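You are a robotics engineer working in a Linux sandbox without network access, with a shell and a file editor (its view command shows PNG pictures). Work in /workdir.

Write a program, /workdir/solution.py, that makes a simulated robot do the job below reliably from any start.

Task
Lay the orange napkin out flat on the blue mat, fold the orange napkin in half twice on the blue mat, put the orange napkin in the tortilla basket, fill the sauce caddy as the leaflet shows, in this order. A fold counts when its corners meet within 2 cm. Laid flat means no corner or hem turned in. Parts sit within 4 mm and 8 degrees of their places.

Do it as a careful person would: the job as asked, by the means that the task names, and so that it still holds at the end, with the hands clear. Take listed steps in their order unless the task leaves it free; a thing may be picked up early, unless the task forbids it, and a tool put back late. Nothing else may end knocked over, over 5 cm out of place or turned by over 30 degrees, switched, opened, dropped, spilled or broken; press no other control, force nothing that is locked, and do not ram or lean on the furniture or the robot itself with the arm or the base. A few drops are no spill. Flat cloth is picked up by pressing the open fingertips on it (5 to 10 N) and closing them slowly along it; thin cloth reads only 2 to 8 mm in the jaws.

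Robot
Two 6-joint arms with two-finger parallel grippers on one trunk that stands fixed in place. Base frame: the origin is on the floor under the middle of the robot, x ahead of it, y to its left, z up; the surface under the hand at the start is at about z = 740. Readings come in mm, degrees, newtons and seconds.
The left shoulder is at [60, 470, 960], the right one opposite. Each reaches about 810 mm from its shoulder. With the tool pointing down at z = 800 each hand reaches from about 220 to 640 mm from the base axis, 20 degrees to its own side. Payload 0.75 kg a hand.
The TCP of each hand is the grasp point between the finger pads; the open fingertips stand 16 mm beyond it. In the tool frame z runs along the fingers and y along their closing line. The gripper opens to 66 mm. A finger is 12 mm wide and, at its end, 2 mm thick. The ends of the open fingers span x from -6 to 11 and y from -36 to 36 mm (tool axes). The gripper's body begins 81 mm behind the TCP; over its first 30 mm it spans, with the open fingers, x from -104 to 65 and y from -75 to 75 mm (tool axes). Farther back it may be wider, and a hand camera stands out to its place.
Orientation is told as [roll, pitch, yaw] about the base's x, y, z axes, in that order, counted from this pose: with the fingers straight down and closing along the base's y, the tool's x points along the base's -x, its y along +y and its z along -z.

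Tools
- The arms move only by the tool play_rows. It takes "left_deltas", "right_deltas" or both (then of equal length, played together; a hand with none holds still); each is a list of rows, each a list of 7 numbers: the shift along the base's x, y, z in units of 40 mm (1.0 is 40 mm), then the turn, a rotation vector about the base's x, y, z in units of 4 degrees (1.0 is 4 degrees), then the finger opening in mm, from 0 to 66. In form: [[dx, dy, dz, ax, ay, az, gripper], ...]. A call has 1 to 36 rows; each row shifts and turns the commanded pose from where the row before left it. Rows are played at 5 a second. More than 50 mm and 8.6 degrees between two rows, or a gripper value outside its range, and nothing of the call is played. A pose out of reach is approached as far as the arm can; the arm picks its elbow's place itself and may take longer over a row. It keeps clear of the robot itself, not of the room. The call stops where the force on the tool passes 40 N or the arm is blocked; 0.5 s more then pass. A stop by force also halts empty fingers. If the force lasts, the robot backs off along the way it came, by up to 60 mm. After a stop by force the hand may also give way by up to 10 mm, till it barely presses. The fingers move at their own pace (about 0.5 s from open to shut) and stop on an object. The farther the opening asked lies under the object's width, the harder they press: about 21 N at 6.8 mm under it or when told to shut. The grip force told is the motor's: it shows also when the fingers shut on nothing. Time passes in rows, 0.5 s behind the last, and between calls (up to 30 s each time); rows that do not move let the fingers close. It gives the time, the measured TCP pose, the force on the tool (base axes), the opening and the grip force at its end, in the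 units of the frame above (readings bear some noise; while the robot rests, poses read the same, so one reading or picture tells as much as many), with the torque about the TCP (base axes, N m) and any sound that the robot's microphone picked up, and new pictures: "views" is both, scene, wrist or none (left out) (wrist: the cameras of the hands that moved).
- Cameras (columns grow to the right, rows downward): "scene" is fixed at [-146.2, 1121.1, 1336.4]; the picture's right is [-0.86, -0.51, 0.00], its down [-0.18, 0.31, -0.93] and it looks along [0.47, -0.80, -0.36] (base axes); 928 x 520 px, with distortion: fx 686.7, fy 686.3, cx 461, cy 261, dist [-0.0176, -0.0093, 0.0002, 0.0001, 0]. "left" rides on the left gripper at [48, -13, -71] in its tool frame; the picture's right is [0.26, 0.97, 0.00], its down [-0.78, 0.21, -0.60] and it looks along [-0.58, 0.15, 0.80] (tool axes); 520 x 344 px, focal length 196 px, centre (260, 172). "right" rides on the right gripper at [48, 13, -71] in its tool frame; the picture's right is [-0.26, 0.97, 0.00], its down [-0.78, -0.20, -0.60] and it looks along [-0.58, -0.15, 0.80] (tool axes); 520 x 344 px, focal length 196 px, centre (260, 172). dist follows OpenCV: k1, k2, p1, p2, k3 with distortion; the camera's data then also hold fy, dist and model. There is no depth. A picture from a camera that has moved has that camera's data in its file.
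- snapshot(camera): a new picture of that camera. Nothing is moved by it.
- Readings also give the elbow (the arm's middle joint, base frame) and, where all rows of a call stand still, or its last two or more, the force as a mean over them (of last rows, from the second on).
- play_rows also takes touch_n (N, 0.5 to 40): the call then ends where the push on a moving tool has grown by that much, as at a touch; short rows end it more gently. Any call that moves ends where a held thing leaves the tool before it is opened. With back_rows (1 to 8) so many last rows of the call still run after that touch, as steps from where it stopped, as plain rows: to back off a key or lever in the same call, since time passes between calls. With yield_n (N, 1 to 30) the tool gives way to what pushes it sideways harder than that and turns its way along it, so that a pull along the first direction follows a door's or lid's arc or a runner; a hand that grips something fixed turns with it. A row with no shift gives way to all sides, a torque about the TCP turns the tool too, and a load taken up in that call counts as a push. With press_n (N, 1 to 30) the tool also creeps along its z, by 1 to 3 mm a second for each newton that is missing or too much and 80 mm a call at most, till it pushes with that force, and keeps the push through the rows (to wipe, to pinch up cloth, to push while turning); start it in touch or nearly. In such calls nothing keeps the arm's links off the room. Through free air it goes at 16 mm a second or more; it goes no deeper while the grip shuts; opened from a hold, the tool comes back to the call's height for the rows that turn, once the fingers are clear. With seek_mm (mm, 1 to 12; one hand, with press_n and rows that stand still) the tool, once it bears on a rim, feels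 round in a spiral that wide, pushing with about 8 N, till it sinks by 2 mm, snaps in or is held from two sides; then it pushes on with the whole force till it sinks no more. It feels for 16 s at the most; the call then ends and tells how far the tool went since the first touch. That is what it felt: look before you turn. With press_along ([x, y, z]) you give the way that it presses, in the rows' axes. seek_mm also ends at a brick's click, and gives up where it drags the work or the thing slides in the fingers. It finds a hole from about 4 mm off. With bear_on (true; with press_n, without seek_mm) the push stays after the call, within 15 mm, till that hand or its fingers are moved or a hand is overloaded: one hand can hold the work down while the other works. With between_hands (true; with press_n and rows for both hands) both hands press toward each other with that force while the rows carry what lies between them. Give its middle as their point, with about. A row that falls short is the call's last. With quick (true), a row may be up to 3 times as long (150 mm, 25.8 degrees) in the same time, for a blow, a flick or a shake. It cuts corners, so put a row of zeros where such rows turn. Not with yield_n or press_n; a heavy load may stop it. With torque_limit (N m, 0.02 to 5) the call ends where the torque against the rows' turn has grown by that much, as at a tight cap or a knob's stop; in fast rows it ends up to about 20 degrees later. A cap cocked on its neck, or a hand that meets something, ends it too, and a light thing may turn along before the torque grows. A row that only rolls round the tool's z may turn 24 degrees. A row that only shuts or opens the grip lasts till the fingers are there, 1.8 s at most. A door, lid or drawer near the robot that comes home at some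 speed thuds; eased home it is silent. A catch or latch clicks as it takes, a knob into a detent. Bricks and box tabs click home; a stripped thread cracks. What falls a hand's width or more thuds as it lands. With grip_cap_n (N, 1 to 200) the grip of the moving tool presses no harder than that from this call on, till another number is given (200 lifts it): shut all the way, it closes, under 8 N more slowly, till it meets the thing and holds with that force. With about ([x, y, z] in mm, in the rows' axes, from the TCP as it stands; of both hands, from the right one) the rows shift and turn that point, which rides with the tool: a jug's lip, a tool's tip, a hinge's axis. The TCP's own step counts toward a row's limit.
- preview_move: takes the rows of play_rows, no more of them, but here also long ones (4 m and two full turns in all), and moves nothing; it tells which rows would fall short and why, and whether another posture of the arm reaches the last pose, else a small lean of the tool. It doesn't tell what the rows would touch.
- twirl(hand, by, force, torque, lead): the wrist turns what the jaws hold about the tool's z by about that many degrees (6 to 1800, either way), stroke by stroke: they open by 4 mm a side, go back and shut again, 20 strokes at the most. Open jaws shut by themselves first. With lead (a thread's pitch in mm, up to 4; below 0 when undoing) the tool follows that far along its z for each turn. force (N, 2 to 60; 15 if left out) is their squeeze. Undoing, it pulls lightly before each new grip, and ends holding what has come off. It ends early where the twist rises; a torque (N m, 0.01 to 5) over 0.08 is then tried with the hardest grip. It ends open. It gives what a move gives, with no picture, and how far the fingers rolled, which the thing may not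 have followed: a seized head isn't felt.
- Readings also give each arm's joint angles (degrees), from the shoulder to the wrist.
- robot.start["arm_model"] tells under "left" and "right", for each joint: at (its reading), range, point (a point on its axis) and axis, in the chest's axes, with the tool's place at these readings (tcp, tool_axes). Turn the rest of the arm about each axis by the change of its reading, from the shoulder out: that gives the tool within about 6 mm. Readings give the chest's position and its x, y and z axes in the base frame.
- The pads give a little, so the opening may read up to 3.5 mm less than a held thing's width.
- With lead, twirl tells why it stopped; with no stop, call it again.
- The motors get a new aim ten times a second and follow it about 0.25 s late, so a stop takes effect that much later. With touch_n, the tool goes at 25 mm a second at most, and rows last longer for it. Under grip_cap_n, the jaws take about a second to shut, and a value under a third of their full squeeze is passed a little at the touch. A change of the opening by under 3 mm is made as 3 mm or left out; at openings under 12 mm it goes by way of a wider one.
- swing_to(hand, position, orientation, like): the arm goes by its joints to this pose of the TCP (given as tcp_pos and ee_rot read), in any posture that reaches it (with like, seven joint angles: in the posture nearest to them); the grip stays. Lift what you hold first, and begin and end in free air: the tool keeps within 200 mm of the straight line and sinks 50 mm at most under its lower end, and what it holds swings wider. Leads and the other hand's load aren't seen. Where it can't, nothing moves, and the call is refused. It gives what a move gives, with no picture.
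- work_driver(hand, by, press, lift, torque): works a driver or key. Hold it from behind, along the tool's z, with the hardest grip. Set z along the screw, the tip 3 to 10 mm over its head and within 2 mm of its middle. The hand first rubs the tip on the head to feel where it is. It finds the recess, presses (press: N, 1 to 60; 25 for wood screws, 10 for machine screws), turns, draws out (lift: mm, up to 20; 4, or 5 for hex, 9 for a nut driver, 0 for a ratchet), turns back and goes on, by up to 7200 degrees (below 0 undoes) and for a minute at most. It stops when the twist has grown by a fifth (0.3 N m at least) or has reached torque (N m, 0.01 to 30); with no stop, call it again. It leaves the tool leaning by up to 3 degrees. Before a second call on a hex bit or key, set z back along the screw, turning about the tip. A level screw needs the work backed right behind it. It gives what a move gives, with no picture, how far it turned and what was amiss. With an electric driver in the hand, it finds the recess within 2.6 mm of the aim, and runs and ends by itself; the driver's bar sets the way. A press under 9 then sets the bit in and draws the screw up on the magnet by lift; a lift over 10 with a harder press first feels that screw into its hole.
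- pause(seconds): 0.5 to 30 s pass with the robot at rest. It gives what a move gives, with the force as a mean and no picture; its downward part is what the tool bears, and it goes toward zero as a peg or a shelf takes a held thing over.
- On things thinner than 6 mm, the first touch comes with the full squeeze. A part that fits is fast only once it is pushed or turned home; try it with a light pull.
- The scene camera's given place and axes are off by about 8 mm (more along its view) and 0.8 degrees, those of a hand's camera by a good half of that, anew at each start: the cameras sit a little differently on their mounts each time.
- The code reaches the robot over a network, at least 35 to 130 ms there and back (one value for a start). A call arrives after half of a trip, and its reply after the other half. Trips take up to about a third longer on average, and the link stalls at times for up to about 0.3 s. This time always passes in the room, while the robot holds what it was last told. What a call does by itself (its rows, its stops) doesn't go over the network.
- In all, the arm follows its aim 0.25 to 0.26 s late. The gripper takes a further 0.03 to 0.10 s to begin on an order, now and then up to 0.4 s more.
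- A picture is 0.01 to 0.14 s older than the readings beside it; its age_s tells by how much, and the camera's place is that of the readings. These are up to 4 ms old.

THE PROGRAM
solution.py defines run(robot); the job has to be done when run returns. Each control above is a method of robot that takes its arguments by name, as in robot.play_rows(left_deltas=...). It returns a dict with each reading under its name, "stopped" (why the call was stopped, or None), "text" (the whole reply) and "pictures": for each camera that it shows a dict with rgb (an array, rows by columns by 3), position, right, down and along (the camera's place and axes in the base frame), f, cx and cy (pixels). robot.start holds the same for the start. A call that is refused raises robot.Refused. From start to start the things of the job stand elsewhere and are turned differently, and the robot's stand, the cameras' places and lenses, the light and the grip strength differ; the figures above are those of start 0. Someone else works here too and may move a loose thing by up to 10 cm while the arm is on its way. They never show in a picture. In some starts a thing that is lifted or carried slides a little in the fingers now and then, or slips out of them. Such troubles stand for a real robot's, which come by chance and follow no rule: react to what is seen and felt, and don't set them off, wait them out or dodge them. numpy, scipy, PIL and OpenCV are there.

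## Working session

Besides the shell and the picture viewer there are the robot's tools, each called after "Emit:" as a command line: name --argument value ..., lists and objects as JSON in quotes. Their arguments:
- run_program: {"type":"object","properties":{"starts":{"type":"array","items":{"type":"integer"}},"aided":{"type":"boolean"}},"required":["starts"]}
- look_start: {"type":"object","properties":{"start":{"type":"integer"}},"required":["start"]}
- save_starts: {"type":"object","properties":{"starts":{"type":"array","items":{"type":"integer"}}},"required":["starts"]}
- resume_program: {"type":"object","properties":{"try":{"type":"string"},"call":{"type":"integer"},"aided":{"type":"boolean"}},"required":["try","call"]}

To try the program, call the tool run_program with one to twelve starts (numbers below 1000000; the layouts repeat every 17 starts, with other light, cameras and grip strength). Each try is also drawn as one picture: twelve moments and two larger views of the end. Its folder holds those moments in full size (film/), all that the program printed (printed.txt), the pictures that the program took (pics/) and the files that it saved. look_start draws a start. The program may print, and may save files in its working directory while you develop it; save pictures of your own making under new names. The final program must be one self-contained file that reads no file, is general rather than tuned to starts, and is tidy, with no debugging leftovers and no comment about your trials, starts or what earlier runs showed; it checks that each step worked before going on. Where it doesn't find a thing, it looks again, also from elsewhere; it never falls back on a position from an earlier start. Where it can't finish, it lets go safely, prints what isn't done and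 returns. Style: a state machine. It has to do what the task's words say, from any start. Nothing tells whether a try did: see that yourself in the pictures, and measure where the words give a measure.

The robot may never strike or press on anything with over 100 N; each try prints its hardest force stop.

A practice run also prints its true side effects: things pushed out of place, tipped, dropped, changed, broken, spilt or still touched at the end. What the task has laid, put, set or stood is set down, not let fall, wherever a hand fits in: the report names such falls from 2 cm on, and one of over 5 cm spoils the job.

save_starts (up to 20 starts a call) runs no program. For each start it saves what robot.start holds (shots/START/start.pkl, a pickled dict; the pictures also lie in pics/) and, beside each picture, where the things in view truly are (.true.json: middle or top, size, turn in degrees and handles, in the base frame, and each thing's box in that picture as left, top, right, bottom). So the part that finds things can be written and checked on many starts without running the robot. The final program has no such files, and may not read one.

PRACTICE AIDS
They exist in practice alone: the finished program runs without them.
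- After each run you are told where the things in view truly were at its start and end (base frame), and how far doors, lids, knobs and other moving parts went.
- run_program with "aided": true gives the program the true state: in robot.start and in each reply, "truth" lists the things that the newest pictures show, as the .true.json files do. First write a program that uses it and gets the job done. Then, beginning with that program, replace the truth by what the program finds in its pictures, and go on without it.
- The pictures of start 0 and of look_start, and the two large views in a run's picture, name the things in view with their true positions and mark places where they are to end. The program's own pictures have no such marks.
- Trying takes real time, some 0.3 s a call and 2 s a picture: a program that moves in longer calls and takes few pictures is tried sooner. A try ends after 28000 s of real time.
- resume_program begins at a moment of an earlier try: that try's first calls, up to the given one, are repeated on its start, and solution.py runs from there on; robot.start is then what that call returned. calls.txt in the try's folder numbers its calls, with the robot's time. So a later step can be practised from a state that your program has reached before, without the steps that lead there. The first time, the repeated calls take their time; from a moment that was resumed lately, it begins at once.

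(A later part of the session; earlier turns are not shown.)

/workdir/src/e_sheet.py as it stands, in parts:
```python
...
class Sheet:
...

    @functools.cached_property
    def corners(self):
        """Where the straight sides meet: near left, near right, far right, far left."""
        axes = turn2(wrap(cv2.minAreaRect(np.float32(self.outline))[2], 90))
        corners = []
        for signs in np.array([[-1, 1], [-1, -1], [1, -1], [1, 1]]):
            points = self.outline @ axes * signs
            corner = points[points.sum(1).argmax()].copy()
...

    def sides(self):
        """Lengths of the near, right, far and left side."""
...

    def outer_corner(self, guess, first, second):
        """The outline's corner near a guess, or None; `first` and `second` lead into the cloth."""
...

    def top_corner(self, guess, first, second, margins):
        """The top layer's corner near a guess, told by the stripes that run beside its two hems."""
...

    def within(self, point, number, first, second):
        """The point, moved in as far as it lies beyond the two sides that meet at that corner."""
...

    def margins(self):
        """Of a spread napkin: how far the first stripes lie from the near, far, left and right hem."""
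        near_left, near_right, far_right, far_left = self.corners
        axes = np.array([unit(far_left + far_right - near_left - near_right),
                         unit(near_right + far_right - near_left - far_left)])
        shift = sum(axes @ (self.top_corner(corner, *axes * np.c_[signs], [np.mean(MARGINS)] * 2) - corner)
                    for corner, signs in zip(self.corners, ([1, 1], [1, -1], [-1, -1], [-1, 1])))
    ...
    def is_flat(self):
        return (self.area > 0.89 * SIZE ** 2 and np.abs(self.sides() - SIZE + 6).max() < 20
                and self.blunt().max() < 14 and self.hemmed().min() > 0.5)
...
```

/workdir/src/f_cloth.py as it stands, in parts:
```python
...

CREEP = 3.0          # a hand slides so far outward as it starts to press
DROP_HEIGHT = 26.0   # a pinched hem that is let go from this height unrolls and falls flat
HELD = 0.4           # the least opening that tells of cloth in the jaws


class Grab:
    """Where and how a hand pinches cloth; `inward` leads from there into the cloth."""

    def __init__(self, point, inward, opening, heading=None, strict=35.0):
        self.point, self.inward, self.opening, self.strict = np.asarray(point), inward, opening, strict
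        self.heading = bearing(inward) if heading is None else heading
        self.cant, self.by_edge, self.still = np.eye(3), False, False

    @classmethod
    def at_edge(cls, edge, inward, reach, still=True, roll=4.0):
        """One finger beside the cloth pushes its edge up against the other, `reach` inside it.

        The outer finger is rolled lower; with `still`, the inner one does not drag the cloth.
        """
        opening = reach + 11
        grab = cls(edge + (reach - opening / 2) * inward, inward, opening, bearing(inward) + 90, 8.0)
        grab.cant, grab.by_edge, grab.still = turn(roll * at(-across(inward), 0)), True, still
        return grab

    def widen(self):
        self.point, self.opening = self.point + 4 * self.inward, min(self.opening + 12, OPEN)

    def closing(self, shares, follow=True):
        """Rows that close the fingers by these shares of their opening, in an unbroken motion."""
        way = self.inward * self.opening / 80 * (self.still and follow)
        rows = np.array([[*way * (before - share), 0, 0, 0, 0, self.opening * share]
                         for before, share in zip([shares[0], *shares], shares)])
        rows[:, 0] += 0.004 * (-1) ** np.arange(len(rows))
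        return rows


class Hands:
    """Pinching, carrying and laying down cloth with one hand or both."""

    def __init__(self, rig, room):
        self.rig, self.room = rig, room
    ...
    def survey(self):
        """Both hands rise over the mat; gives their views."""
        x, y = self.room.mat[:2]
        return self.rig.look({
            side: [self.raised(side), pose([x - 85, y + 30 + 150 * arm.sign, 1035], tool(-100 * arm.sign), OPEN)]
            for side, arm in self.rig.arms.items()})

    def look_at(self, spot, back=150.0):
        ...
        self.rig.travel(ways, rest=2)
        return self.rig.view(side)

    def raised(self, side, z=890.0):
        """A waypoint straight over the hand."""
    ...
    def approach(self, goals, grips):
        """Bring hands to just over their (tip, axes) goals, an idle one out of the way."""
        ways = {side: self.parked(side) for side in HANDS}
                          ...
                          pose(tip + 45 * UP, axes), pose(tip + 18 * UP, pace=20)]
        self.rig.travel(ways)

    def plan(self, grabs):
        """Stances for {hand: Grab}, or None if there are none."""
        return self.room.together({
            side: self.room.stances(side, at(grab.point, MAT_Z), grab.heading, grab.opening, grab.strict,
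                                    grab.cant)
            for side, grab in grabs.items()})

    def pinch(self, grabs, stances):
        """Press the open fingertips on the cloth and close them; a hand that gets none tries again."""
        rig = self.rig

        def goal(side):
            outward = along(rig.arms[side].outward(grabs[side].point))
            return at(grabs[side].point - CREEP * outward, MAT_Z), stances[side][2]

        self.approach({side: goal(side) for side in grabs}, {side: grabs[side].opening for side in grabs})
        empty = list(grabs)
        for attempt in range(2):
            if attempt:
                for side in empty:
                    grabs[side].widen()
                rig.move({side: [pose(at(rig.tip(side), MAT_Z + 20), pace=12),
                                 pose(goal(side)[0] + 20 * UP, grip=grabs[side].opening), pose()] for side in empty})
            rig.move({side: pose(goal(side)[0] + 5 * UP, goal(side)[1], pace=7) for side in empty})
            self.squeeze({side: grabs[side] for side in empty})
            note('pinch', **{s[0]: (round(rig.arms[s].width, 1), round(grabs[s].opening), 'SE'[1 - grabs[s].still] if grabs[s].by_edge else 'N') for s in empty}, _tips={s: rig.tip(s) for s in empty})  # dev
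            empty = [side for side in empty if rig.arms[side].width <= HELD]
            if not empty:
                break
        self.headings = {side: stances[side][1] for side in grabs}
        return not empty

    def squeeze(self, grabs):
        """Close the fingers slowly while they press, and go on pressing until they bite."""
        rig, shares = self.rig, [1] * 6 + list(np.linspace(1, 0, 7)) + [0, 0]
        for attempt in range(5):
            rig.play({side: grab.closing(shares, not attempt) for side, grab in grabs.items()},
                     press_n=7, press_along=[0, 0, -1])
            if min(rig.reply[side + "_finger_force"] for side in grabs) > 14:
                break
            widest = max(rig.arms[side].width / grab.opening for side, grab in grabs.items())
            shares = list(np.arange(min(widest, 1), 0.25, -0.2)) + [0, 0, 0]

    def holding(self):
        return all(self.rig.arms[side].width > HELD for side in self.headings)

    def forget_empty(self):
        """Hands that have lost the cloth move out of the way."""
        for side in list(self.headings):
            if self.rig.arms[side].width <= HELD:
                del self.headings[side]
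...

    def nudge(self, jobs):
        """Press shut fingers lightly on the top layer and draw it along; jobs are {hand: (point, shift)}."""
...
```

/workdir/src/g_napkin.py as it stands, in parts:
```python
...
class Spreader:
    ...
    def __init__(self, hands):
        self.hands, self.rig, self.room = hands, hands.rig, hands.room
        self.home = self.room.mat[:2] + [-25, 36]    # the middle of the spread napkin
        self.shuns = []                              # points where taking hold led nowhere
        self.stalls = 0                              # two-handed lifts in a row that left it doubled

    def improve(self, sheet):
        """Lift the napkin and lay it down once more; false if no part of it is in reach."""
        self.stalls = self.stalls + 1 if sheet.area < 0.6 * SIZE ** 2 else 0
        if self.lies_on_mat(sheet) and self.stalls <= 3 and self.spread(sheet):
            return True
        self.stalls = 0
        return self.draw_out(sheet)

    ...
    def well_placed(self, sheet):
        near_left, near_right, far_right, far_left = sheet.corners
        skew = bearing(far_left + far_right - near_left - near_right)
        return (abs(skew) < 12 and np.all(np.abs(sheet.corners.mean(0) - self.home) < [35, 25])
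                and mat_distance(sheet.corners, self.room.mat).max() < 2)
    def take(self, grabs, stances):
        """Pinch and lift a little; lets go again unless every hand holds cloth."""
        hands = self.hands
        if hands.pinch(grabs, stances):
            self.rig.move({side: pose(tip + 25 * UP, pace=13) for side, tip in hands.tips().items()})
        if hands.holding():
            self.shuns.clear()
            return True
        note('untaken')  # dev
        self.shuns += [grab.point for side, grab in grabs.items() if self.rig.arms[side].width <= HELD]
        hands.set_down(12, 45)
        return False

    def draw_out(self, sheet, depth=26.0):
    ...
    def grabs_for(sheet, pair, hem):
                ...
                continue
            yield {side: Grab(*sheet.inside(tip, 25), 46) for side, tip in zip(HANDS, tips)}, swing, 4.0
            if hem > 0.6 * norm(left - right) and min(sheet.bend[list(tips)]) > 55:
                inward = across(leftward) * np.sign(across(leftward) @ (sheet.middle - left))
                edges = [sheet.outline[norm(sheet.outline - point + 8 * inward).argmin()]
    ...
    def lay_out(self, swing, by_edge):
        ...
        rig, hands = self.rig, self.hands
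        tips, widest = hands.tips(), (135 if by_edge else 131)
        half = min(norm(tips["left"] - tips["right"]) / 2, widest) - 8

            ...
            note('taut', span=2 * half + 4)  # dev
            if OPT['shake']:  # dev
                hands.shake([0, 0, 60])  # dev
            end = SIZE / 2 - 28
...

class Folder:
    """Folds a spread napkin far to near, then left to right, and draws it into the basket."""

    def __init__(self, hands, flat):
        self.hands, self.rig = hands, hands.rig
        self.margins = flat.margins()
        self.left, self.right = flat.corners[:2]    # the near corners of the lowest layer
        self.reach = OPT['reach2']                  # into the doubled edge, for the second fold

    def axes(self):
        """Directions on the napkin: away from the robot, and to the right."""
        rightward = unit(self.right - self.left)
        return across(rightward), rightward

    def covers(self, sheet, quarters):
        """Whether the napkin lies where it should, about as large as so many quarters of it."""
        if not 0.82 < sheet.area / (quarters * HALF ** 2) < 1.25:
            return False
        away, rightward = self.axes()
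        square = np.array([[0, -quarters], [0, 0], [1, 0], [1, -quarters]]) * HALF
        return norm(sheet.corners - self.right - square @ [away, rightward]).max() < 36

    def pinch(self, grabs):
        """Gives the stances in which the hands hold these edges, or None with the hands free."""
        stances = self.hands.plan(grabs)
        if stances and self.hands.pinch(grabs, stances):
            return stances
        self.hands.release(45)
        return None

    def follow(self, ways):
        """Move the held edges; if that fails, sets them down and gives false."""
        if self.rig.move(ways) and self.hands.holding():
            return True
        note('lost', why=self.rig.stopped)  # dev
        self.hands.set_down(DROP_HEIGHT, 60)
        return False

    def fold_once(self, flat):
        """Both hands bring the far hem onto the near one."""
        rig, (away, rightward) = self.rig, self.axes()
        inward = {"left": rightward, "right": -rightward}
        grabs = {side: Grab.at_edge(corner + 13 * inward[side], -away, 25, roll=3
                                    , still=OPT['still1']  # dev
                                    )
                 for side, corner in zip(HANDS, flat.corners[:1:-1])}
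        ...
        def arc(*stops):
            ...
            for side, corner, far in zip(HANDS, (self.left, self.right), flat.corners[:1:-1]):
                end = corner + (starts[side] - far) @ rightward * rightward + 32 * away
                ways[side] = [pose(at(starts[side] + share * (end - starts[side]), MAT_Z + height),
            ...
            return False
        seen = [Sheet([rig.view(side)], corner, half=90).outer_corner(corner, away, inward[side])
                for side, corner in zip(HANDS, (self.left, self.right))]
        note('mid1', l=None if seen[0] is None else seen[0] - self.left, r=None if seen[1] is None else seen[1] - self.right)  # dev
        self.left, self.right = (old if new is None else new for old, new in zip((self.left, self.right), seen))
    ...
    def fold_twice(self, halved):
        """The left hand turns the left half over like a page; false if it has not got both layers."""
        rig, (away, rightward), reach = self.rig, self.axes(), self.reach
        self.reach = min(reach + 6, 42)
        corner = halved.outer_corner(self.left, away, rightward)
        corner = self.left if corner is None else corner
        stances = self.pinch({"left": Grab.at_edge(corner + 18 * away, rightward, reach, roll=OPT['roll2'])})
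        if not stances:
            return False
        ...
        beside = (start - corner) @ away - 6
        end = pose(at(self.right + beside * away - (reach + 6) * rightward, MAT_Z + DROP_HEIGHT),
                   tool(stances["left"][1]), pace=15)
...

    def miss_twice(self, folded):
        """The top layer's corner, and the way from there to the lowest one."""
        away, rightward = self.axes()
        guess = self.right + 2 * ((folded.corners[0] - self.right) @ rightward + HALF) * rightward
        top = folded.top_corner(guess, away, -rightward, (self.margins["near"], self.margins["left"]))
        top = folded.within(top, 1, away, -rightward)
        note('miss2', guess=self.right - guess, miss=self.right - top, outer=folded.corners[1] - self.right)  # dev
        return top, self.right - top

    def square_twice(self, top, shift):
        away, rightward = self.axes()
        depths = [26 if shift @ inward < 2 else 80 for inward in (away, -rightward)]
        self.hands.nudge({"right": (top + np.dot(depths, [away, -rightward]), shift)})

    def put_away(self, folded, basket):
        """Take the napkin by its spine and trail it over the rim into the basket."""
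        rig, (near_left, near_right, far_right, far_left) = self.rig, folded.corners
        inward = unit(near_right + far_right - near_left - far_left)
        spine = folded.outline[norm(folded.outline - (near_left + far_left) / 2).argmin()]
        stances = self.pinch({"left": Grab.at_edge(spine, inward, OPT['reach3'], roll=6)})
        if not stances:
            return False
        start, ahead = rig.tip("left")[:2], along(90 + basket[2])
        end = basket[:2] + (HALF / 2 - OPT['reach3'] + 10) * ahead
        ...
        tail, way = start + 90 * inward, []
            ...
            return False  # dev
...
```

```bash
cd /workdir; python3 - <<'E'
p='src/f_cloth.py'; s=open(p).read()
a=s.index('CREEP = 3.0'); b=s.index('class Hands:')
s=s[:a]+'''CREEP = 3.0          # a hand slides so far outward as it starts to press
DROP_HEIGHT = 26.0   # a pinched hem that is let go from this height unrolls and falls flat
DOWN = [0, 0, -1]


class Grab:
    """Where and how a hand pinches cloth; `inward` leads from there into the cloth."""

    def __init__(self, point, inward, opening, heading=None, strict=35.0):
        self.point, self.inward, self.opening, self.strict = np.asarray(point), inward, opening, strict
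        self.heading = bearing(inward) if heading is None else heading
        self.roll, self.by_edge, self.still = np.zeros(3), False, False
        self.unroll = 0.0  # dev

    @classmethod
    def at_edge(cls, edge, inward, reach, still=True, roll=4.0):
        """One finger beside the cloth pushes its edge up against the other, `reach` inside it.

        The outer finger is rolled lower; with `still`, the inner one does not drag the cloth.
        """
        reach, still, roll, unroll = vary(reach, still, roll)  # dev
        opening = reach + 11
        grab = cls(edge + (reach - opening / 2) * inward, inward, opening, bearing(inward) + 90, 8.0)
        grab.roll, grab.by_edge, grab.still = roll * at(-across(inward), 0), True, still
        grab.unroll = unroll  # dev
        return grab

    def widen(self):
        self.point, self.opening = self.point + 3 * self.inward, min(self.opening + 9, OPEN)

    def closing(self):
        """Rows that come to bear and then close the fingers, in an unbroken motion."""
        shares = np.r_[[1] * 6, np.linspace(1, 0, 7), 0, 0]
        shifts = -np.diff(shares, prepend=1)[:, None] * at(self.inward, 0) * self.opening / 80 * self.still
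        turns = np.diff(np.clip(3 * shares - 1.5, 0, 1), prepend=1)[:, None] * self.roll * self.unroll / 4
        return stirred(np.c_[shifts, turns, self.opening * shares])


def stirred(rows):
    """These rows with a tremor too small to matter, so that each takes its time and no more."""
    rows = np.array(rows, float)
    rows[:, 0] += 0.004 * (-1) ** np.arange(len(rows))
    return rows


'''+s[b:]
s=s.replace('''        return self.rig.look({
            side: [self.raised(side), pose([x - 85, y + 30 + 150 * arm.sign, 1035], tool(-100 * arm.sign), OPEN)]
            for side, arm in self.rig.arms.items()})
''','''        return self.tidied(self.rig.look({
            side: [self.raised(side), pose([x - 85, y + 30 + 150 * arm.sign, 1035], tool(-100 * arm.sign, 5), OPEN)]
            for side, arm in self.rig.arms.items()}))

    def tidied(self, views):
        """These views without the other things that have warm colours."""
        self.room.blank_out(views, ["caddy", *CRUETS])
        return views
''')
s=s.replace('''        return self.rig.view(side)

    def raised''','''        return self.tidied([self.rig.view(side)])[0]

    def raised''')
s=s.replace('''        """Bring hands to just over their (tip, axes) goals, an idle one out of the way."""''','''        """Bring hands over their (tip, axes) goals, an idle one out of the way; true if they got there."""''')
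s=s.replace('''        self.rig.travel(ways)

    def plan''','''        return self.rig.travel(ways) and all(norm(self.rig.tip(side) - tip - 18 * UP) < 25
                                             for side, (tip, _) in goals.items())

    def plan''')
s=s.replace('''grab.strict,
                                    grab.cant)''','''grab.strict,
                                    turn(grab.roll))''')
a=s.index('    def pinch(self'); b=s.index('    def forget_empty')
s=s[:a]+'''    def pinch(self, grabs, stances):
        """Pinch the cloth and lift it a little; a hand that gets none tries again."""
        rig = self.rig

        def goal(side):
            outward = along(rig.arms[side].outward(grabs[side].point))
            return at(grabs[side].point - CREEP * outward, MAT_Z), stances[side][2]

        if not self.approach({side: goal(side) for side in grabs}, {side: grabs[side].opening for side in grabs}):
            note('blocked', why=rig.stopped)  # dev
            return False
        empty = list(grabs)
        for attempt in range(3):
            if attempt:
                for side in empty:
                    grabs[side].widen()
                rig.move({side: [pose(goal(side)[0] + 20 * UP, goal(side)[1], grabs[side].opening), pose()]
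                          for side in empty})
            rig.move({side: pose(goal(side)[0] + 5 * UP, goal(side)[1], pace=7) for side in empty})
            self.squeeze({side: grabs[side] for side in empty})
            w0 = {s: rig.arms[s].width for s in empty}; t0 = {s: rig.arms[s].pose() for s in empty}  # dev
            rig.move({side: [pose(rig.tip(side) + 14 * UP, pace=7), pose()] for side in empty})
            pinched(rig, grabs, empty, attempt, w0, t0)  # dev
            empty = [side for side in empty if not self.grips(side)]
            if not empty:
                break
        self.headings = {side: stances[side][1] for side in grabs}
        return not empty

    def squeeze(self, grabs):
        """Press the open fingertips on the cloth and close them slowly, until they bite."""
        rig = self.rig
        rig.play({side: grab.closing() for side, grab in grabs.items()}, press_n=OPT['press'], press_along=DOWN)
        OPT['first'] = {s: (rig.arms[s].width, rig.reply[s + "_finger_force"], bool(rig.stopped)) for s in grabs}  # dev
        for force in (OPT['press'] - 1, 3, 2):
            if all(rig.arms[side].width < 4 and rig.reply[side + "_finger_force"] > 14 for side in grabs):
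                break
            rig.play(dict.fromkeys(grabs, stirred(np.zeros((3, 7)))), press_n=force, press_along=DOWN)

    def grips(self, side):
        return 0.4 < self.rig.arms[side].width < 15

    def holding(self):
        return all(map(self.grips, self.headings))

'''+s[b:]
s=s.replace("if self.rig.arms[side].width <= HELD:","if not self.grips(side):")
a=s.index('    def nudge(self')
s=s[:a]+'''    def nudge(self, jobs, floor=MAT_Z):
        """Press shut fingers lightly on the top layer and draw it along; jobs are {hand: (point, shift)}."""
        rig = self.rig
        stances = self.plan({side: Grab(point, across(unit(shift)), 0, strict=90)
                             for side, (point, shift) in jobs.items()})
        goals = {side: (at(jobs[side][0], floor + 2), stance[2]) for side, stance in (stances or {}).items()}
        if not (goals and self.approach(goals, dict.fromkeys(jobs, 0))):
            return
        rig.move({side: pose(tip + 7 * UP, axes, pace=7) for side, (tip, axes) in goals.items()})
        rig.play(dict.fromkeys(jobs, stirred(np.zeros((5, 7)))), press_n=2.5, press_along=DOWN)
        ends = {side: rig.tip(side)[:2] + shift for side, (_, shift) in jobs.items()}
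        for _ in range(4):
            rests = {side: end - rig.tip(side)[:2] for side, end in ends.items()}
            if max(map(norm, rests.values())) < 1.5:
                break
            rig.play({side: [[*rest / 160, 0, 0, 0, 0, 0]] * 4 for side, rest in rests.items()},
                     press_n=2.5, press_along=DOWN)
        rig.move({side: pose(rig.tip(side) + 45 * UP, pace=15) for side in jobs})
        note('nudged', **{s[0]: np.round(jobs[s][1]).tolist() for s in jobs})  # dev
'''
open(p,'w').write(s)

p='src/g_napkin.py'; s=open(p).read()
s=s.replace('''        self.home = self.room.mat[:2] + [-25, 36]    # the middle of the spread napkin
        self.shuns = []                              # points where taking hold led nowhere
        self.stalls = 0                              # two-handed lifts in a row that left it doubled
''','''        x, y = self.room.mat[:2]
        self.home = np.array([max(x - 25, 432), min(y + 36, -18)])    # the middle of the spread napkin
        self.shuns = []    # points where taking hold led nowhere
        self.lifts = 0     # by two tips, since the last fresh start by one
''')
s=s.replace('''        self.stalls = self.stalls + 1 if sheet.area < 0.6 * SIZE ** 2 else 0
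        if self.lies_on_mat(sheet) and self.stalls <= 3 and self.spread(sheet):
            return True
        self.stalls = 0
''','''        stalled = self.lifts >= (5 if sheet.area < 0.6 * SIZE ** 2 else 10)
        if self.lies_on_mat(sheet) and not stalled and self.spread(sheet):
            return True
        self.lifts = 0
''')
s=s.replace('''        """Pinch and lift a little; lets go again unless every hand holds cloth."""
        hands = self.hands
        if hands.pinch(grabs, stances):
            self.rig.move({side: pose(tip + 25 * UP, pace=13) for side, tip in hands.tips().items()})
        if hands.holding():
            self.shuns.clear()
            return True
        note('untaken')  # dev
        self.shuns += [grab.point for side, grab in grabs.items() if self.rig.arms[side].width <= HELD]
        hands.set_down(12, 45)
        return False
''','''        """Pinch the napkin; lets go again unless every hand holds cloth."""
        if self.hands.pinch(grabs, stances):
            self.shuns.clear()
            return True
        note('untaken')  # dev
        self.shuns += [grab.point for side, grab in grabs.items() if not self.hands.grips(side)]
        self.hands.release(45)
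        return False
''')
s=s.replace('''            yield {side: Grab(*sheet.inside(tip, 25), 46) for side, tip in zip(HANDS, tips)}, swing, 4.0
            if hem > 0.6 * norm(left - right) and min(sheet.bend[list(tips)]) > 55:
''','''            # Only a grip on the very edge lays the corners down without a tuck.
            yield ({side: Grab(*sheet.inside(tip, 25), 46) for side, tip in zip(HANDS, tips)},
                   swing, 4.0 if hem < 240 else 14.0)
            if hem > 0.6 * norm(left - right) and (hem > 240 or min(sheet.bend[list(tips)]) > 45):
''')
s=s.replace('''        tips, widest = hands.tips(), (135 if by_edge else 131)
''','''        self.lifts += 1
        tips, widest = hands.tips(), (135 if by_edge else 131)
''')
s=s.replace("            if OPT['shake']:  # dev\n","            OPT['shake'] = RNG.random() < 0.4; note('shake', on=OPT['shake'])  # dev\n            if OPT['shake']:  # dev\n")
s=s.replace("self.reach = OPT['reach2']                  # into","self.reach = 30.0                           # into")
s=s.replace('''Grab.at_edge(corner + 13 * inward[side], -away, 25, roll=3
                                    , still=OPT['still1']  # dev
                                    )''','''Grab.at_edge(corner + 13 * inward[side], -away, 25)''')
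s=s.replace("@ rightward * rightward + 32 * away","@ rightward * rightward + (grabs[side].opening - 16) * away")
s=s.replace('''        seen = [Sheet([rig.view(side)], corner, half=90).outer_corner(corner, away, inward[side])
                for side, corner in zip(HANDS, (self.left, self.right))]
''','''        seen = [Sheet([rig.view(other)], corner, half=90).outer_corner(corner, away, inward[side])
                for side, other, corner in zip(HANDS, HANDS[::-1], (self.left, self.right))]
''')
s=s.replace('''        rig, (away, rightward), reach = self.rig, self.axes(), self.reach
        self.reach = min(reach + 6, 42)
''','''        rig, (away, rightward) = self.rig, self.axes()
''')
s=s.replace('''        stances = self.pinch({"left": Grab.at_edge(corner + 18 * away, rightward, reach, roll=OPT['roll2'])})
''','''        grab = Grab.at_edge(corner + 18 * away, rightward, self.reach, roll=8)
        self.reach = min(self.reach + 5, 40)
        stances = self.pinch({"left": grab})
''')
s=s.replace("(reach + 6) * rightward","(grab.opening - 17) * rightward")
a=s.index('    def miss_twice'); 
s=s[:a]+'''    def miss_twice(self, folded):
        """The top layer's corner, and the way from there to the lowest one."""
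        inwards, corner, (width, depth, _, _) = folded_axes(folded), folded.corners[1], folded.sides()
        guess = corner + [3, max(width - HALF, 0) + 3] @ inwards
        top = folded.top_corner(guess, *inwards, (self.margins["near"], self.margins["left"]))
        short = np.maximum(inwards @ (top - corner), 0)
        # A top layer that does not fall short hides the lower ones by as much as the napkin is too large.
        over = np.maximum([depth - HALF - 4, 2 * (width - HALF - 3)], 0)
        note('miss2', short=short, over=over, old=self.right - top, shift=np.where(short > 3, -short, over) @ inwards)  # dev
        return corner + short @ inwards, np.where(short > 3, -short, over) @ inwards

    def square_twice(self, folded, side, floor):
        """Draw the top layer's corner onto the lowest one."""
        (top, shift), inwards = self.miss_twice(folded), folded_axes(folded)
        self.hands.nudge({side: (top + np.where(inwards @ shift < 2, 26, 80) @ inwards, shift)}, floor)

    def put_away(self, folded, basket):
        """Take the napkin by its spine and trail it over the rim into the basket."""
        inward = -folded_axes(folded)[1]
        spine = folded.outline[norm(folded.outline - folded.corners[[0, 3]].mean(0)).argmin()]
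        grab = Grab.at_edge(spine, inward, 36, roll=6)
        stances = self.pinch({"left": grab})
        if not stances:
            return False
        start, ahead = self.rig.tip("left")[:2], along(90 + basket[2])
        end = basket[:2] + (HALF / 2 + 21 - grab.opening) * ahead
        guides = np.array([start, start - 110 * inward, end - 170 * ahead, end])
        tail, way = start + 90 * inward, []
        for u in np.linspace(0, 1, 15)[1:]:
            point = np.dot([(1 - u) ** 3, 3 * u * (1 - u) ** 2, 3 * u * u * (1 - u), u ** 3], guides)
            pull = unit(point - tail)
            tail = point - 90 * pull
            height = np.interp(norm(end - point), [0, 25, 110, 190, 300], [20, 32, 65, 65, 24])
            heading = stances["left"][1] + wrap(bearing(pull) - bearing(-inward))
            way.append(pose(at(point, MAT_Z + height), tool(heading), pace=22))
        if not self.follow({"left": way}):
            return False
        self.rig.picture('left'); note('over3')  # dev
        self.hands.release(50)
        return True


def folded_axes(folded):
    """From the open corner of the twice folded napkin: the ways along its two open sides."""
    away = unit(folded.corners[3] - folded.corners[0])
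    return np.array([away, across(away)])


def is_quartered(sheet):
    return 0.85 < sheet.area / HALF ** 2 < 1.3 and np.abs(sheet.sides() - HALF - 4).max() < 22


def lies_in(sheet, basket):
    return np.abs((sheet.outline - basket[:2]) @ turn2(basket[2])).max() < BASKET_HALF - 4
'''
open(p,'w').write(s)

p='src/m_job.py'; s=open(p).read()
a=s.index('    def check_folded'); b=s.index('    def take_stock')
s=s[:a]+'''    def check_folded(self):
        """Measure the second fold, and draw its corners together if they are not."""
        napkin = self.on_mat()
        if not is_quartered(napkin) or self.repeats == 5:
            return self.spread
        if norm(self.folder.miss_twice(napkin)[1]) < 6 + 2 * self.repeats:
            self.done = 2
            return self.put_away
        self.folder.square_twice(napkin, "right", MAT_Z)
        return self.check_folded

    def put_away(self):
        if not self.find_basket():
            raise Trouble("the basket is not to be seen")
        return self.check_basket if self.folder.put_away(self.napkin, self.basket) else self.check_folded

    def check_basket(self):
        """The napkin must lie in the basket with its corners still together."""
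        napkin = Sheet([self.hands.look_at(self.basket[:2], back=0)], self.basket, half=180, z=BASKET_FLOOR + 6)
        note('inbasket', area=napkin.area / 900, **(dict(sides=napkin.sides(), off=np.abs((napkin.outline - self.basket[:2]) @ turn2(self.basket[2])).max()) if napkin.area else {}))  # dev
        if not (is_quartered(napkin) and lies_in(napkin, self.basket)) or self.repeats == 5:
            return self.spread
        if norm(self.folder.miss_twice(napkin)[1]) < 9 + 1.5 * self.repeats:
            self.done = 3
            return self.take_stock
        self.folder.square_twice(napkin, "left", BASKET_FLOOR)
        return self.check_basket

'''+s[b:]
open(p,'w').write(s)
s=open('src/e_sheet.py').read().replace("self.area > 0.89 * SIZE","self.area > 0.88 * SIZE").replace("self.sides() - SIZE + 6","self.sides() - SIZE + 8"); open('src/e_sheet.py','w').write(s)
E
cat >> src/z_dev.py <<'E'
OPT=dict(press=7); RNG=np.random.default_rng(0)
def vary(reach,still,roll): return reach,still,roll,0.0
def pinched(rig,grabs,empty,attempt,w0,t0):
    for s in empty:
        g=grabs[s]; R=t0[s][0]; y=R[:,1]*np.sign(R[:2,1]@g.inward)
        REC.mark('pinch',s=s[0],k='SE'[1-g.still] if g.by_edge else 'N',n=attempt,op=round(g.opening),roll=round(norm(g.roll)),un=g.unroll,F=OPT['press'],w=(OPT['first'][s][0],w0[s],rig.arms[s].width),rl=float(np.degrees(np.arcsin(y[2]))),
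                 _st=JOB.st,_first=OPT['first'][s],_pose=t0[s],_point=g.point,_inward=g.inward,_ok=rig.arms[s].width>0.4)
E
cat > dev/t35.py <<'E'
exec(open('/workdir/dev/fake.py').read())
def jobat(r,n):
    k=[k for m,k in r.marks if k['name']=='state' and m<=n][-1]; return thaw(k['_job'])
def note(name,**k): print(name,{a:np.round(b).tolist() for a,b in k.items()},end=' ')
for s in range(20,32):
    r=Run(f'026_start{s}')
    for n,k in r.marks:
        if k['name']=='inbasket' or k['name']=='look' and k['st']=='check_folded':
            job=jobat(r,n); sh=sheet_at(r,n) if k['name']=='look' else Sheet([r.view(n,'left')],job.basket,half=180,z=751)
            print(s,n,k['name'],is_quartered(sh),sh.sides().round(),end=' ')
            if is_quartered(sh):
                top,shift=job.folder.miss_twice(sh); print((r.corners[n][:,:2]-top).round().tolist(),end='')
            print()
        if k['name']=='mid1':
            job=jobat(r,n); f=job.folder; away,rw=f.axes(); V={c:r.view(m,c) for m,c in r.raws if n-1<=m<=n}
            o=[Sheet([V[ot]],c,half=90).outer_corner(c,away,i) for ot,c,i in(('right',f.left,rw),('left',f.right,-rw))]
            print(s,n,'mid1',[None if x is None else ((x-c).round().tolist(),(x-r.corners[n][norm(r.corners[n][:,:2]-x).argmin(),:2]).round().tolist()) for x,c in zip(o,(f.left,f.right))])
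E
python3 dev/t35.py | tr -d "'" | sed 's/\.0//g'
```

```text
20 148 mid1 [None, None]
20 176 look True [149. 151. 146. 150.] miss2 {short: [0, 10], over: [1, 0], old: [6, -10], shift: [1, -10]} [[2, 12], [5, -11], [2, -10], [-1, -4]]
20 187 look True [147. 148. 149. 151.] miss2 {short: [3, 1], over: [0, 0], old: [-2, 2], shift: [0, 0]} [[2, 10], [-0, 1], [-2, -2], [-6, 3]]
20 199 inbasket True [153. 151. 153. 145.] miss2 {short: [4, 18], over: [1, 8], old: [-30, -449], shift: [-5, -18]} [[0, 11], [-2, -16], [-6, -10], [-7, -5]]
21 124 mid1 [None, None]
21 151 look True [158. 148. 154. 149.] miss2 {short: [0, 20], over: [0, 17], old: [11, -16], shift: [1, -20]} [[7, -26], [1, -20], [-2, -6], [1, 8]]
21 161 look True [148. 147. 149. 148.] miss2 {short: [2, 16], over: [0, 0], old: [0, -12], shift: [1, -16]} [[3, -23], [-3, -16], [-7, -7], [-2, 5]]
21 171 look True [147. 148. 146. 149.] miss2 {short: [3, 4], over: [0, 0], old: [-3, 0], shift: [-3, -4]} [[0, -11], [-8, -4], [-9, 1], [-4, 5]]
21 187 inbasket True [156. 147. 159. 147.] miss2 {short: [7, 12], over: [0, 14], old: [-49, -415], shift: [-6, -12]} [[-2, -17], [1, -14], [-5, 3], [4, 7]]
22 158 mid1 [None, None]
22 231 look True [159. 158. 158. 155.] miss2 {short: [0, 42], over: [8, 20], old: [8, -35], shift: [6, -42]} [[1, -7], [9, -40], [17, -45], [-0, 2]]
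22 241 look True [144. 156. 143. 153.] miss2 {short: [5, 4], over: [6, 0], old: [3, 4], shift: [-5, -4]} [[-2, -0], [4, -4], [11, -6], [-1, 3]]
22 253 inbasket True [148. 150. 148. 146.] miss2 {short: [1, 11], over: [0, 0], old: [-54, -387], shift: [1, -11]} [[0, -6], [3, -10], [6, -11], [-2, 3]]
24 150 mid1 [None, None]
24 176 look False [227. 154. 179. 147.] 
25 157 mid1 [None, None]
31 116 mid1 [None, None]
```

```bash
cd /workdir; cat > dev/t36.py <<'E'
exec(open('/workdir/dev/fake.py').read())
def jobat(r,n):
    k=[k for m,k in r.marks if k['name']=='state' and m<=n][-1]; return thaw(k['_job'])
I=[]
for s in (21,24):
    r=Run(f'026_start{s}'); n=r.at('mid1')[0]; f=jobat(r,n).folder
    for m,c in r.raws:
        if n-1<=m<=n:
            v=r.view(m,c); im=r.bgr(m,c)
            for p in(f.left,f.right): cv2.circle(im,tuple(np.int32(v.project(at(p,744)))),5,(0,0,255),1)
            im[v.free==0]//=2; I.append(im)
cv2.imwrite('/workdir/tmp/a.png',np.vstack([np.hstack(I[:2]),np.hstack(I[2:])]))
E
python3 dev/t36.py
```

```text
(no output)
```

View /workdir/tmp/a.png

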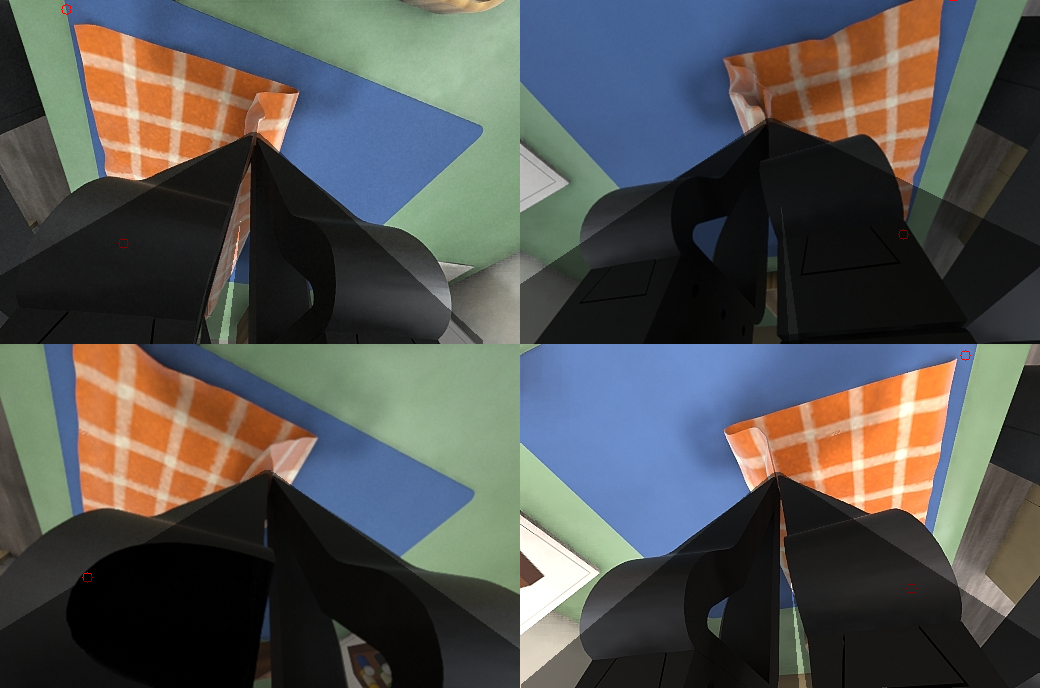

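```bash
cd /workdir; python3 - <<'E'
p='src/g_napkin.py'; s=open(p).read()
a=s.index('class Folder:')
s=s[:a]+'''class Folder:
    """Folds a spread napkin far to near, then left to right, and draws it into the basket."""

    def __init__(self, hands, flat):
        self.hands, self.rig = hands, hands.rig
        self.margins, self.width = flat.margins(), flat.sides()[0]
        self.reach = 30.0    # into the doubled edge, for the second fold

    def pinch(self, grabs):
        """Gives the stances in which the hands hold these edges, or None with the hands free."""
        stances = self.hands.plan(grabs)
        if stances and self.hands.pinch(grabs, stances):
            return stances
        self.hands.release(45)
        return None

    def follow(self, ways):
        """Move the held edges; if that fails, sets them down and gives false."""
        if self.rig.move(ways) and self.hands.holding():
            return True
        note('lost', why=self.rig.stopped)  # dev
        self.hands.set_down(DROP_HEIGHT, 60)
        return False

    def lay_down(self, ways):
        """Carry the held edges to the ends of these ways and let go; false if they got lost."""
        if not self.follow(ways):
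            return False
        self.rig.settle({side: way[-1][:2] for side, way in ways.items()}, tries=1)
        note('over', _tips=self.hands.tips())  # dev
        self.hands.release(55)
        return True

    def fold_once(self, flat):
        """Both hands bring the far hem onto the near one."""
        away, rightward = flat.axes
        near, far = (dict(zip(HANDS, corners)) for corners in (flat.corners[:2], flat.corners[:1:-1]))
        grabs = {side: Grab.at_edge(far[side] + 13 * arm.sign * rightward, -away, 25)
                 for side, arm in self.rig.arms.items()}
        stances, ways = self.pinch(grabs), {}
        if not stances:
            return False
        for side, tip in self.hands.tips().items():
            start = tip[:2]
            end = near[side] + (start - far[side]) @ rightward * rightward + (grabs[side].opening - 16) * away
            ways[side] = [pose(at(start + share * (end - start), MAT_Z + height), tool(stances[side][1]), pace=pace)
                          for share, height, pace in ((0.08, 26, 14), (0.3, 78, 28), (0.58, 92, 28),
                                                      (0.85, 55, 28), (1, DROP_HEIGHT, 15))]
        return self.lay_down(ways)

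    def fold_twice(self, halved):
        """The left hand turns the left half over like a page; false if it has not got both layers."""
        rig, (away, rightward), (left, right) = self.rig, halved.axes, halved.corners[:2]
        grab = Grab.at_edge(left + 18 * away, rightward, self.reach, roll=8)
        self.reach = min(self.reach + 5, 40)
        stances = self.pinch({"left": grab})
        if not stances:
            return False
        start, middle, heading = rig.tip("left")[:2], (left + right) / 2, stances["left"][1]
        length = norm(start - middle)

        def swing(angle, radius, height, yaw):
            level = np.sqrt(radius ** 2 - height ** 2) * along(angle)
            return pose(at(middle + level @ [-rightward, away], MAT_Z + height), tool(heading + yaw), pace=22)

        if not self.follow({"left": [swing(12, length - 14, 18, 0), swing(17, length - 28, 32, 0)]}):
            return False
        left_behind = Sheet([rig.view("left")], left, half=120).share(left + 5 * (away + rightward), away, rightward)
        note('mid2', behind=float(left_behind), w=rig.arms['left'].width)  # dev
        if left_behind > 0.5:
            rig.move({"left": pose(at(start, MAT_Z + 20), pace=14)})
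            self.hands.release()
            return False
        end = right + ((start - left) @ away - 6) * away - (grab.opening - 19) * rightward
        return self.lay_down({"left": [swing(40, 0.92 * length, 56, 25), swing(92, 0.98 * length, 53, 55),
                                       swing(125, length, 45, 40), swing(152, length, 35, 20),
                                       pose(at(end, MAT_Z + DROP_HEIGHT), tool(heading), pace=15)]})

    def mend(self, sheet, side, hem, excess):
        """Where to press on the top layer, and how to draw it, to bring its near corner onto the lowest.

        `hem` names the hem on that side. A top layer that does not fall short of the outline
        overhangs by `excess`, along the two sides that meet there.
        """
        inwards = sheet.axes * [[1], [self.rig.arms[side].sign]]
        corner, excess = sheet.corners[HANDS.index(side)], np.maximum(excess, 0)
        top = sheet.top_corner(corner + (3 + excess / 2) @ inwards, *inwards, [self.margins[name] for name in hem])
        short = np.maximum(inwards @ (top - corner), 0)
        shift = np.where(short > 3, -short, excess)
        note('miss', s=side[0], short=short, over=excess, _top=top, _corner=corner, _in=inwards)  # dev
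        return corner + (short + np.where(shift < 2, 26, 80)) @ inwards, shift @ inwards

    def mends_once(self, halved):
        near, right, _, left = halved.sides()
        return {side: self.mend(halved, side, ("far", side), [2 * (depth - HALF - 3), near - self.width - 3])
                for side, depth in zip(HANDS, (left, right))}

    def mend_twice(self, folded):
        near, right, _, _ = folded.sides()
        return self.mend(folded, "right", ("near", "left"), [right - HALF - 4, 2 * (near - HALF - 4)])

    def put_away(self, folded, basket):
        """Take the napkin by its spine and trail it over the rim into the basket."""
        inward = folded.axes[1]
        spine = folded.outline[norm(folded.outline - folded.corners[[0, 3]].mean(0)).argmin()]
        grab = Grab.at_edge(spine, inward, 36, roll=6)
        stances = self.pinch({"left": grab})
        if not stances:
            return False
        start, ahead = self.rig.tip("left")[:2], along(90 + basket[2])
        end = basket[:2] + (HALF / 2 + 21 - grab.opening) * ahead
        guides = np.array([start, start - 110 * inward, end - 170 * ahead, end])
        tail, way = start + 90 * inward, []
        for u in np.linspace(0, 1, 15)[1:]:
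            point = np.dot([(1 - u) ** 3, 3 * u * (1 - u) ** 2, 3 * u * u * (1 - u), u ** 3], guides)
            pull = unit(point - tail)
            tail = point - 90 * pull
            height = np.interp(norm(end - point), [0, 25, 110, 190, 300], [20, 32, 65, 65, 24])
            heading = stances["left"][1] + wrap(bearing(pull) - bearing(-inward))
            way.append(pose(at(point, MAT_Z + height), tool(heading), pace=22))
        return self.lay_down({"left": way})


def is_folded(sheet, quarters):
    """Whether the outline is about that of so many quarters of the napkin, side by side."""
    sides = np.tile([quarters * HALF, HALF], 2)
    return 0.85 < sheet.area / (quarters * HALF ** 2) < 1.3 and np.abs(sheet.sides() - sides - 4).max() < 24


def lies_in(sheet, basket):
    return np.abs((sheet.outline - basket[:2]) @ turn2(basket[2])).max() < BASKET_HALF - 4
'''
s=s.replace('''        near_left, near_right, far_right, far_left = sheet.corners
        skew = bearing(far_left + far_right - near_left - near_right)
        return (abs(skew) < 12 and''','''        return (abs(bearing(sheet.axes[0])) < 12 and''')
s=s.replace("side, hem, excess","side, hems, excess").replace("`hem` names the hem on that side.","`hems` name the two hems that meet there.").replace("for name in hem])","for name in hems])").replace("overhangs by `excess`, along the two sides that meet there.","overhangs by `excess`.")
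open(p,'w').write(s)

p='src/e_sheet.py'; s=open(p).read()
a=s.index('    def outer_corner'); b=s.index('    def top_corner'); s=s[:a]+s[b:]
a=s.index('    def within'); b=s.index('    def margins'); s=s[:a]+s[b:]
s=s.replace('''    def sides(self):''','''    @functools.cached_property
    def axes(self):
        """The ways along its sides: away from the robot, and to the right."""
        away = unit([-1, -1, 1, 1] @ self.corners + across([-1, 1, 1, -1] @ self.corners))
        return np.array([away, -across(away)])

    def sides(self):''')
s=s.replace('''        near_left, near_right, far_right, far_left = self.corners
        axes = np.array([unit(far_left + far_right - near_left - near_right),
                         unit(near_right + far_right - near_left - far_left)])
        shift''','''        axes = self.axes
        shift''')
open(p,'w').write(s)

p='src/m_job.py'; s=open(p).read()
a=s.index('    def check_halved'); b=s.index('    def put_away')
s=s[:a]+'''    def corners_meet(self, mends, within, floor=MAT_Z):
        """Whether no corner needs mending; if some do, they are drawn together."""
        if max(norm(shift) for _, shift in mends.values()) < within + 1.5 * self.repeats:
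            return True
        self.hands.nudge({side: mend for side, mend in mends.items() if norm(mend[1]) > 3.5}, floor)
        return False

    def check_halved(self):
        napkin = self.on_mat()
        if not is_folded(napkin, 2) or self.repeats == 5:
            return self.spread
        return self.fold_twice if self.corners_meet(self.folder.mends_once(napkin), 6) else self.check_halved

    def fold_twice(self):
        return self.check_folded if self.folder.fold_twice(self.napkin) else self.check_halved

    def check_folded(self):
        napkin = self.on_mat()
        if not is_folded(napkin, 1) or self.repeats == 5:
            return self.spread
        if not self.corners_meet({"right": self.folder.mend_twice(napkin)}, 6):
            return self.check_folded
        self.done = 2
        return self.put_away

'''+s[b:]
s=s.replace('''        if not (is_quartered(napkin) and lies_in(napkin, self.basket)) or self.repeats == 5:
            return self.spread
        if norm(self.folder.miss_twice(napkin)[1]) < 9 + 1.5 * self.repeats:
            self.done = 3
            return self.take_stock
        self.folder.square_twice(napkin, "left", BASKET_FLOOR)
        return self.check_basket
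''','''        if not (is_folded(napkin, 1) and lies_in(napkin, self.basket)) or self.repeats == 5:
            return self.spread
        if not self.corners_meet({"left": self.folder.mend_twice(napkin)}, 7, BASKET_FLOOR):
            return self.check_basket
        self.done = 3
        return self.take_stock
''')
open(p,'w').write(s)
s=open('src/z_dev.py').read().replace("'over1','over2','over3','mid3'","'over'"); open('src/z_dev.py','w').write(s)
E
cat > dev/t35.py <<'E'
exec(open('/workdir/dev/fake.py').read())
def jobat(r,n):
    k=[k for m,k in r.marks if k['name']=='state' and m<=n][-1]; return thaw(k['_job'])
def note(name,**k):
    C=(r.corners[n][:,:2]-k['_top'])@k['_in'].T; C=C[norm(C)<70]
    print(k['s'],'short',k['short'].round(),'over',k['over'].round(),C.round().tolist(),end=' ')
for s in range(20,32):
    r=Run(f'026_start{s}')
    for n,k in r.marks:
        if k['name']=='look' and k['st']=='spread' and k['area']>88: flat=sheet_at(r,n)
        if k['name']=='inbasket' or k['name']=='look' and k['st'] in('check_folded','check_halved'):
            job=jobat(r,n); sh=sheet_at(r,n) if k['name']=='look' else Sheet([r.view(n,'left')],job.basket,half=180,z=751); q=1+(k.get('st')=='check_halved'); f=Folder(job.hands,flat)
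            print(s,n,is_folded(sh,q),sh.sides().round(),end=' ')
            if is_folded(sh,q): f.mends_once(sh) if q==2 else f.mend_twice(sh)
            print()
E
python3 dev/t35.py | tr -d "'" | sed 's/\.0//g; s/\. / /g; s/\.\]/]/g;s/, /,/g'; cat dev/smoke.py
```

```text
20 154 True [289 151 293 146] l short [10  0] over [0 0] [[-5,4],[-1,5]] r short [12  0] over [4 0] [[-7,0],[-1,-1]] 
20 165 True [291 149 293 147] l short [1 0] over [0 0] [[2,1],[-2,5]] r short [0 2] over [0 0] [[2,-2],[-2,1]] 
20 176 True [149 151 146 150] r short [0 9] over [1 0] [[3,14],[6,-9],[3,-8],[0,-2]] 
20 187 True [147 148 149 151] r short [2 0] over [0 0] [[2,10],[0,2],[-2,-1],[-6,4]] 
20 199 True [153 151 153 145] r short [ 5 18] over [1 6] [[-1,11],[-1,-16],[-5,-10],[-7,-6]] 
21 130 True [291 145 287 148] l short [8 4] over [0 0] [[-1,8],[-3,3]] r short [8 0] over [0 0] [[-10,-1],[-1,9]] 
21 141 True [291 143 289 145] l short [0 6] over [0 0] [[-0,7],[7,-0]] r short [0 0] over [0 0] [[3,3],[-2,10]] 
21 151 True [158 148 154 149] r short [ 0 16] over [ 0 15] [[14,-22],[9,-16],[7,-2],[11,12]] 
21 161 True [148 147 149 148] r short [ 2 21] over [0 0] [[1,-28],[-4,-21],[-8,-11],[-2,0]] 
21 171 True [147 148 146 149] r short [ 3 15] over [0 0] [[-0,-23],[-8,-15],[-8,-10],[-3,-6]] 
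21 187 True [156 147 159 147] r short [ 7 24] over [ 0 12] [[-2,-29],[1,-26],[-5,-9],[4,-5]] 
22 163 True [287 151 293 151] l short [12  0] over [4 0] [[6,2],[-6,10]] r short [11  2] over [5 0] [[0,0],[-4,-8]] 
22 174 True [293 148 292 147] l short [1 0] over [0 5] [[5,2],[1,6]] r short [0 9] over [0 5] [[1,1],[7,-10]] 
22 183 True [300 147 295 146] l short [2 0] over [ 0 12] [[5,2],[-1,16]] r short [ 0 13] over [ 0 12] [[2,1],[9,-15]] 
22 196 True [293 149 292 147] l short [0 0] over [0 5] [[5,-0],[1,6]] r short [ 0 10] over [1 5] [[2,1],[11,-12]] 
22 207 True [309 148 298 144] l short [0 0] over [ 0 21] [[10,9],[1,28]] r short [ 0 24] over [ 0 21] [[2,-0],[23,-29]] 
22 220 True [291 146 292 145] l short [0 0] over [0 3] [[9,6],[9,5]] r short [0 4] over [0 3] [[0,1],[11,-8]] 
22 231 True [159 158 158 155] r short [0 0] over [ 8 18] [[6,38],[15,5],[23,1],[5,47]] 
22 241 True [144 156 143 153] r short [5 5] over [6 0] [[-2,-1],[4,-5],[11,-6],[-1,2]] 
22 253 True [148 150 148 146] r short [ 1 11] over [0 0] [[0,-6],[3,-10],[6,-12],[-1,3]] 
24 156 True [297 151 295 148] l short [8 2] over [0 0] [[-2,2],[14,16]] r short [15  0] over [4 0] [[-7,-3],[7,1]] 
24 166 True [297 146 296 148] l short [0 0] over [0 0] [[15,4],[13,16]] r short [0 1] over [0 0] [[12,-4],[10,-2]] 
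24 176 False [227 154 179 147] 
25 162 True [294 151 294 154] l short [17  0] over [10  0] [[-11,3],[3,2]] r short [16  0] over [4 0] [[3,0],[-7,8]] 
25 173 True [293 148 294 150] l short [0 0] over [2 0] [[8,1],[3,2]] r short [2 0] over [0 0] [[5,3],[13,6]] 
25 192 True [293 148 294 150] l short [0 0] over [2 0] [[8,2],[3,2]] r short [2 0] over [0 0] [[5,3],[13,6]] 
25 211 True [294 147 294 150] l short [0 0] over [2 0] [[8,2],[3,2]] r short [2 1] over [0 0] [[5,3],[12,6]] 
25 230 True [293 147 294 150] l short [0 0] over [1 0] [[8,3],[3,3]] r short [2 0] over [0 0] [[5,3],[13,6]] 
31 122 True [295 149 295 155] l short [15  2] over [12  0] [[-22,-3],[5,7]] r short [8 0] over [0 0] [[-3,4],[-16,0]] 
31 133 True [297 145 295 147] l short [3 2] over [0 0] [[-10,-1],[4,7]] r short [0 2] over [0 0] [[-2,2],[-7,-2]] 
31 148 True [299 165 302 150] l short [3 0] over [2 3] [[-4,27],[1,6]] r short [31  8] over [32  3] [[-40,4],[7,-25]] 
"runs the built solution.py on a stand-in robot that shows the calibration pictures of a real try"
import runpy,os,sys
src=open('/workdir/dev/fake.py').read(); exec(src.replace("Arm.needed_lead=","_x="))
r=Run('024_start0'); G=runpy.run_path('/workdir/solution.py'); g=G['run'].__globals__
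os.makedirs('/workdir/tmp/x_start0',exist_ok=True); os.chdir('/workdir/tmp/x_start0')
REC=type('X',(),{'say':lambda *a:None})()
rob=Fake(start_of(0)); rob.least=1.5; sv=g['survey']; g['survey']=lambda rig,lift=0:r.mat
r2=Run('020_start8'); S=[sheet_at(Run('018_start3'),Run('018_start3').at('look')[1]),sheet_at(r2,r2.at('look')[1]),sheet_at(r2,r2.at('f1')[0])]
def own(sh):
    o=g['Sheet'].__new__(g['Sheet']); o.__dict__.update(sh.__dict__); return o
om=g['Job'].on_mat; it=iter(S+[S[-1]]*999)
def on_mat(job): om(job); job.napkin=own(next(it)); return job.napkin
g['Job'].on_mat=on_mat; g['find_basket']=lambda v:np.array([370,330,5.]); g['Job'].LIMITS.update(spread=4,take_stock=2)
g['Spreader'].well_placed=lambda s,sh:True
G['run'](rob); print('smoke ok',rob.t)
```

```bash
cd /workdir; cat > dev/t37.py <<'E'
exec(open('/workdir/dev/fake.py').read())
for d in sorted(glob.glob('/workdir/runs/02[456]_*')):
    try: r=Run(os.path.basename(d))
    except Exception: continue
    for n,k in r.marks:
        if k['name']=='look' and k.get('area',0)>90:
            s=sheet_at(r,n); ax=s.axes
            if not s.is_flat(): print(r.num,n,'notflat',round(s.area/900),s.sides().round(),s.blunt().round(),s.hemmed().min().round(1)); continue
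            M=np.array([(ax*np.c_[sg])@(s.top_corner(c,*ax*np.c_[sg],[29]*2)-c)+29 for c,sg in zip(s.corners,([1,1],[1,-1],[-1,-1],[-1,1]))])
            print(r.num,n,'near',M[:2,0].round(),'far',M[2:,0].round(),'left',M[[0,3],1].round(),'right',M[1:3,1].round(),s.sides().round())
E
python3 dev/t37.py | sed 's/\. / /g; s/\.\]/]/g'
```

```text
20 142 near [34 34] far [19 22] left [32 26] right [23 20] [291 292 274 295]
21 118 near [36 36] far [23 21] left [25 21] right [33 15] [289 295 272 297]
22 148 near [24 26] far [31 25] left [32 29] right [18 25] [285 299 283 289]
24 103 notflat 90 [285 296 270 294] [0 2 5 8] 0.6
24 117 near [27 26] far [32 33] left [33 31] right [23 25] [298 295 290 299]
24 140 near [33 32] far [25 25] left [32 34] right [26 24] [296 297 297 297]
25 151 near [34 38] far [21 25] left [33 33] right [23 23] [292 296 290 298]
27 129 notflat 78 [287 246 237 269] [ 4 13 12  2] 0.2
31 82 notflat 89 [291 287 267 277] [ 6  7 11  0] 0.7
31 96 near [23 23] far [33 34] left [22 24] right [33 34] [293 296 297 297]
31 106 near [25 22] far [25 34] left [22 25] right [33 33] [294 282 289 291]
```

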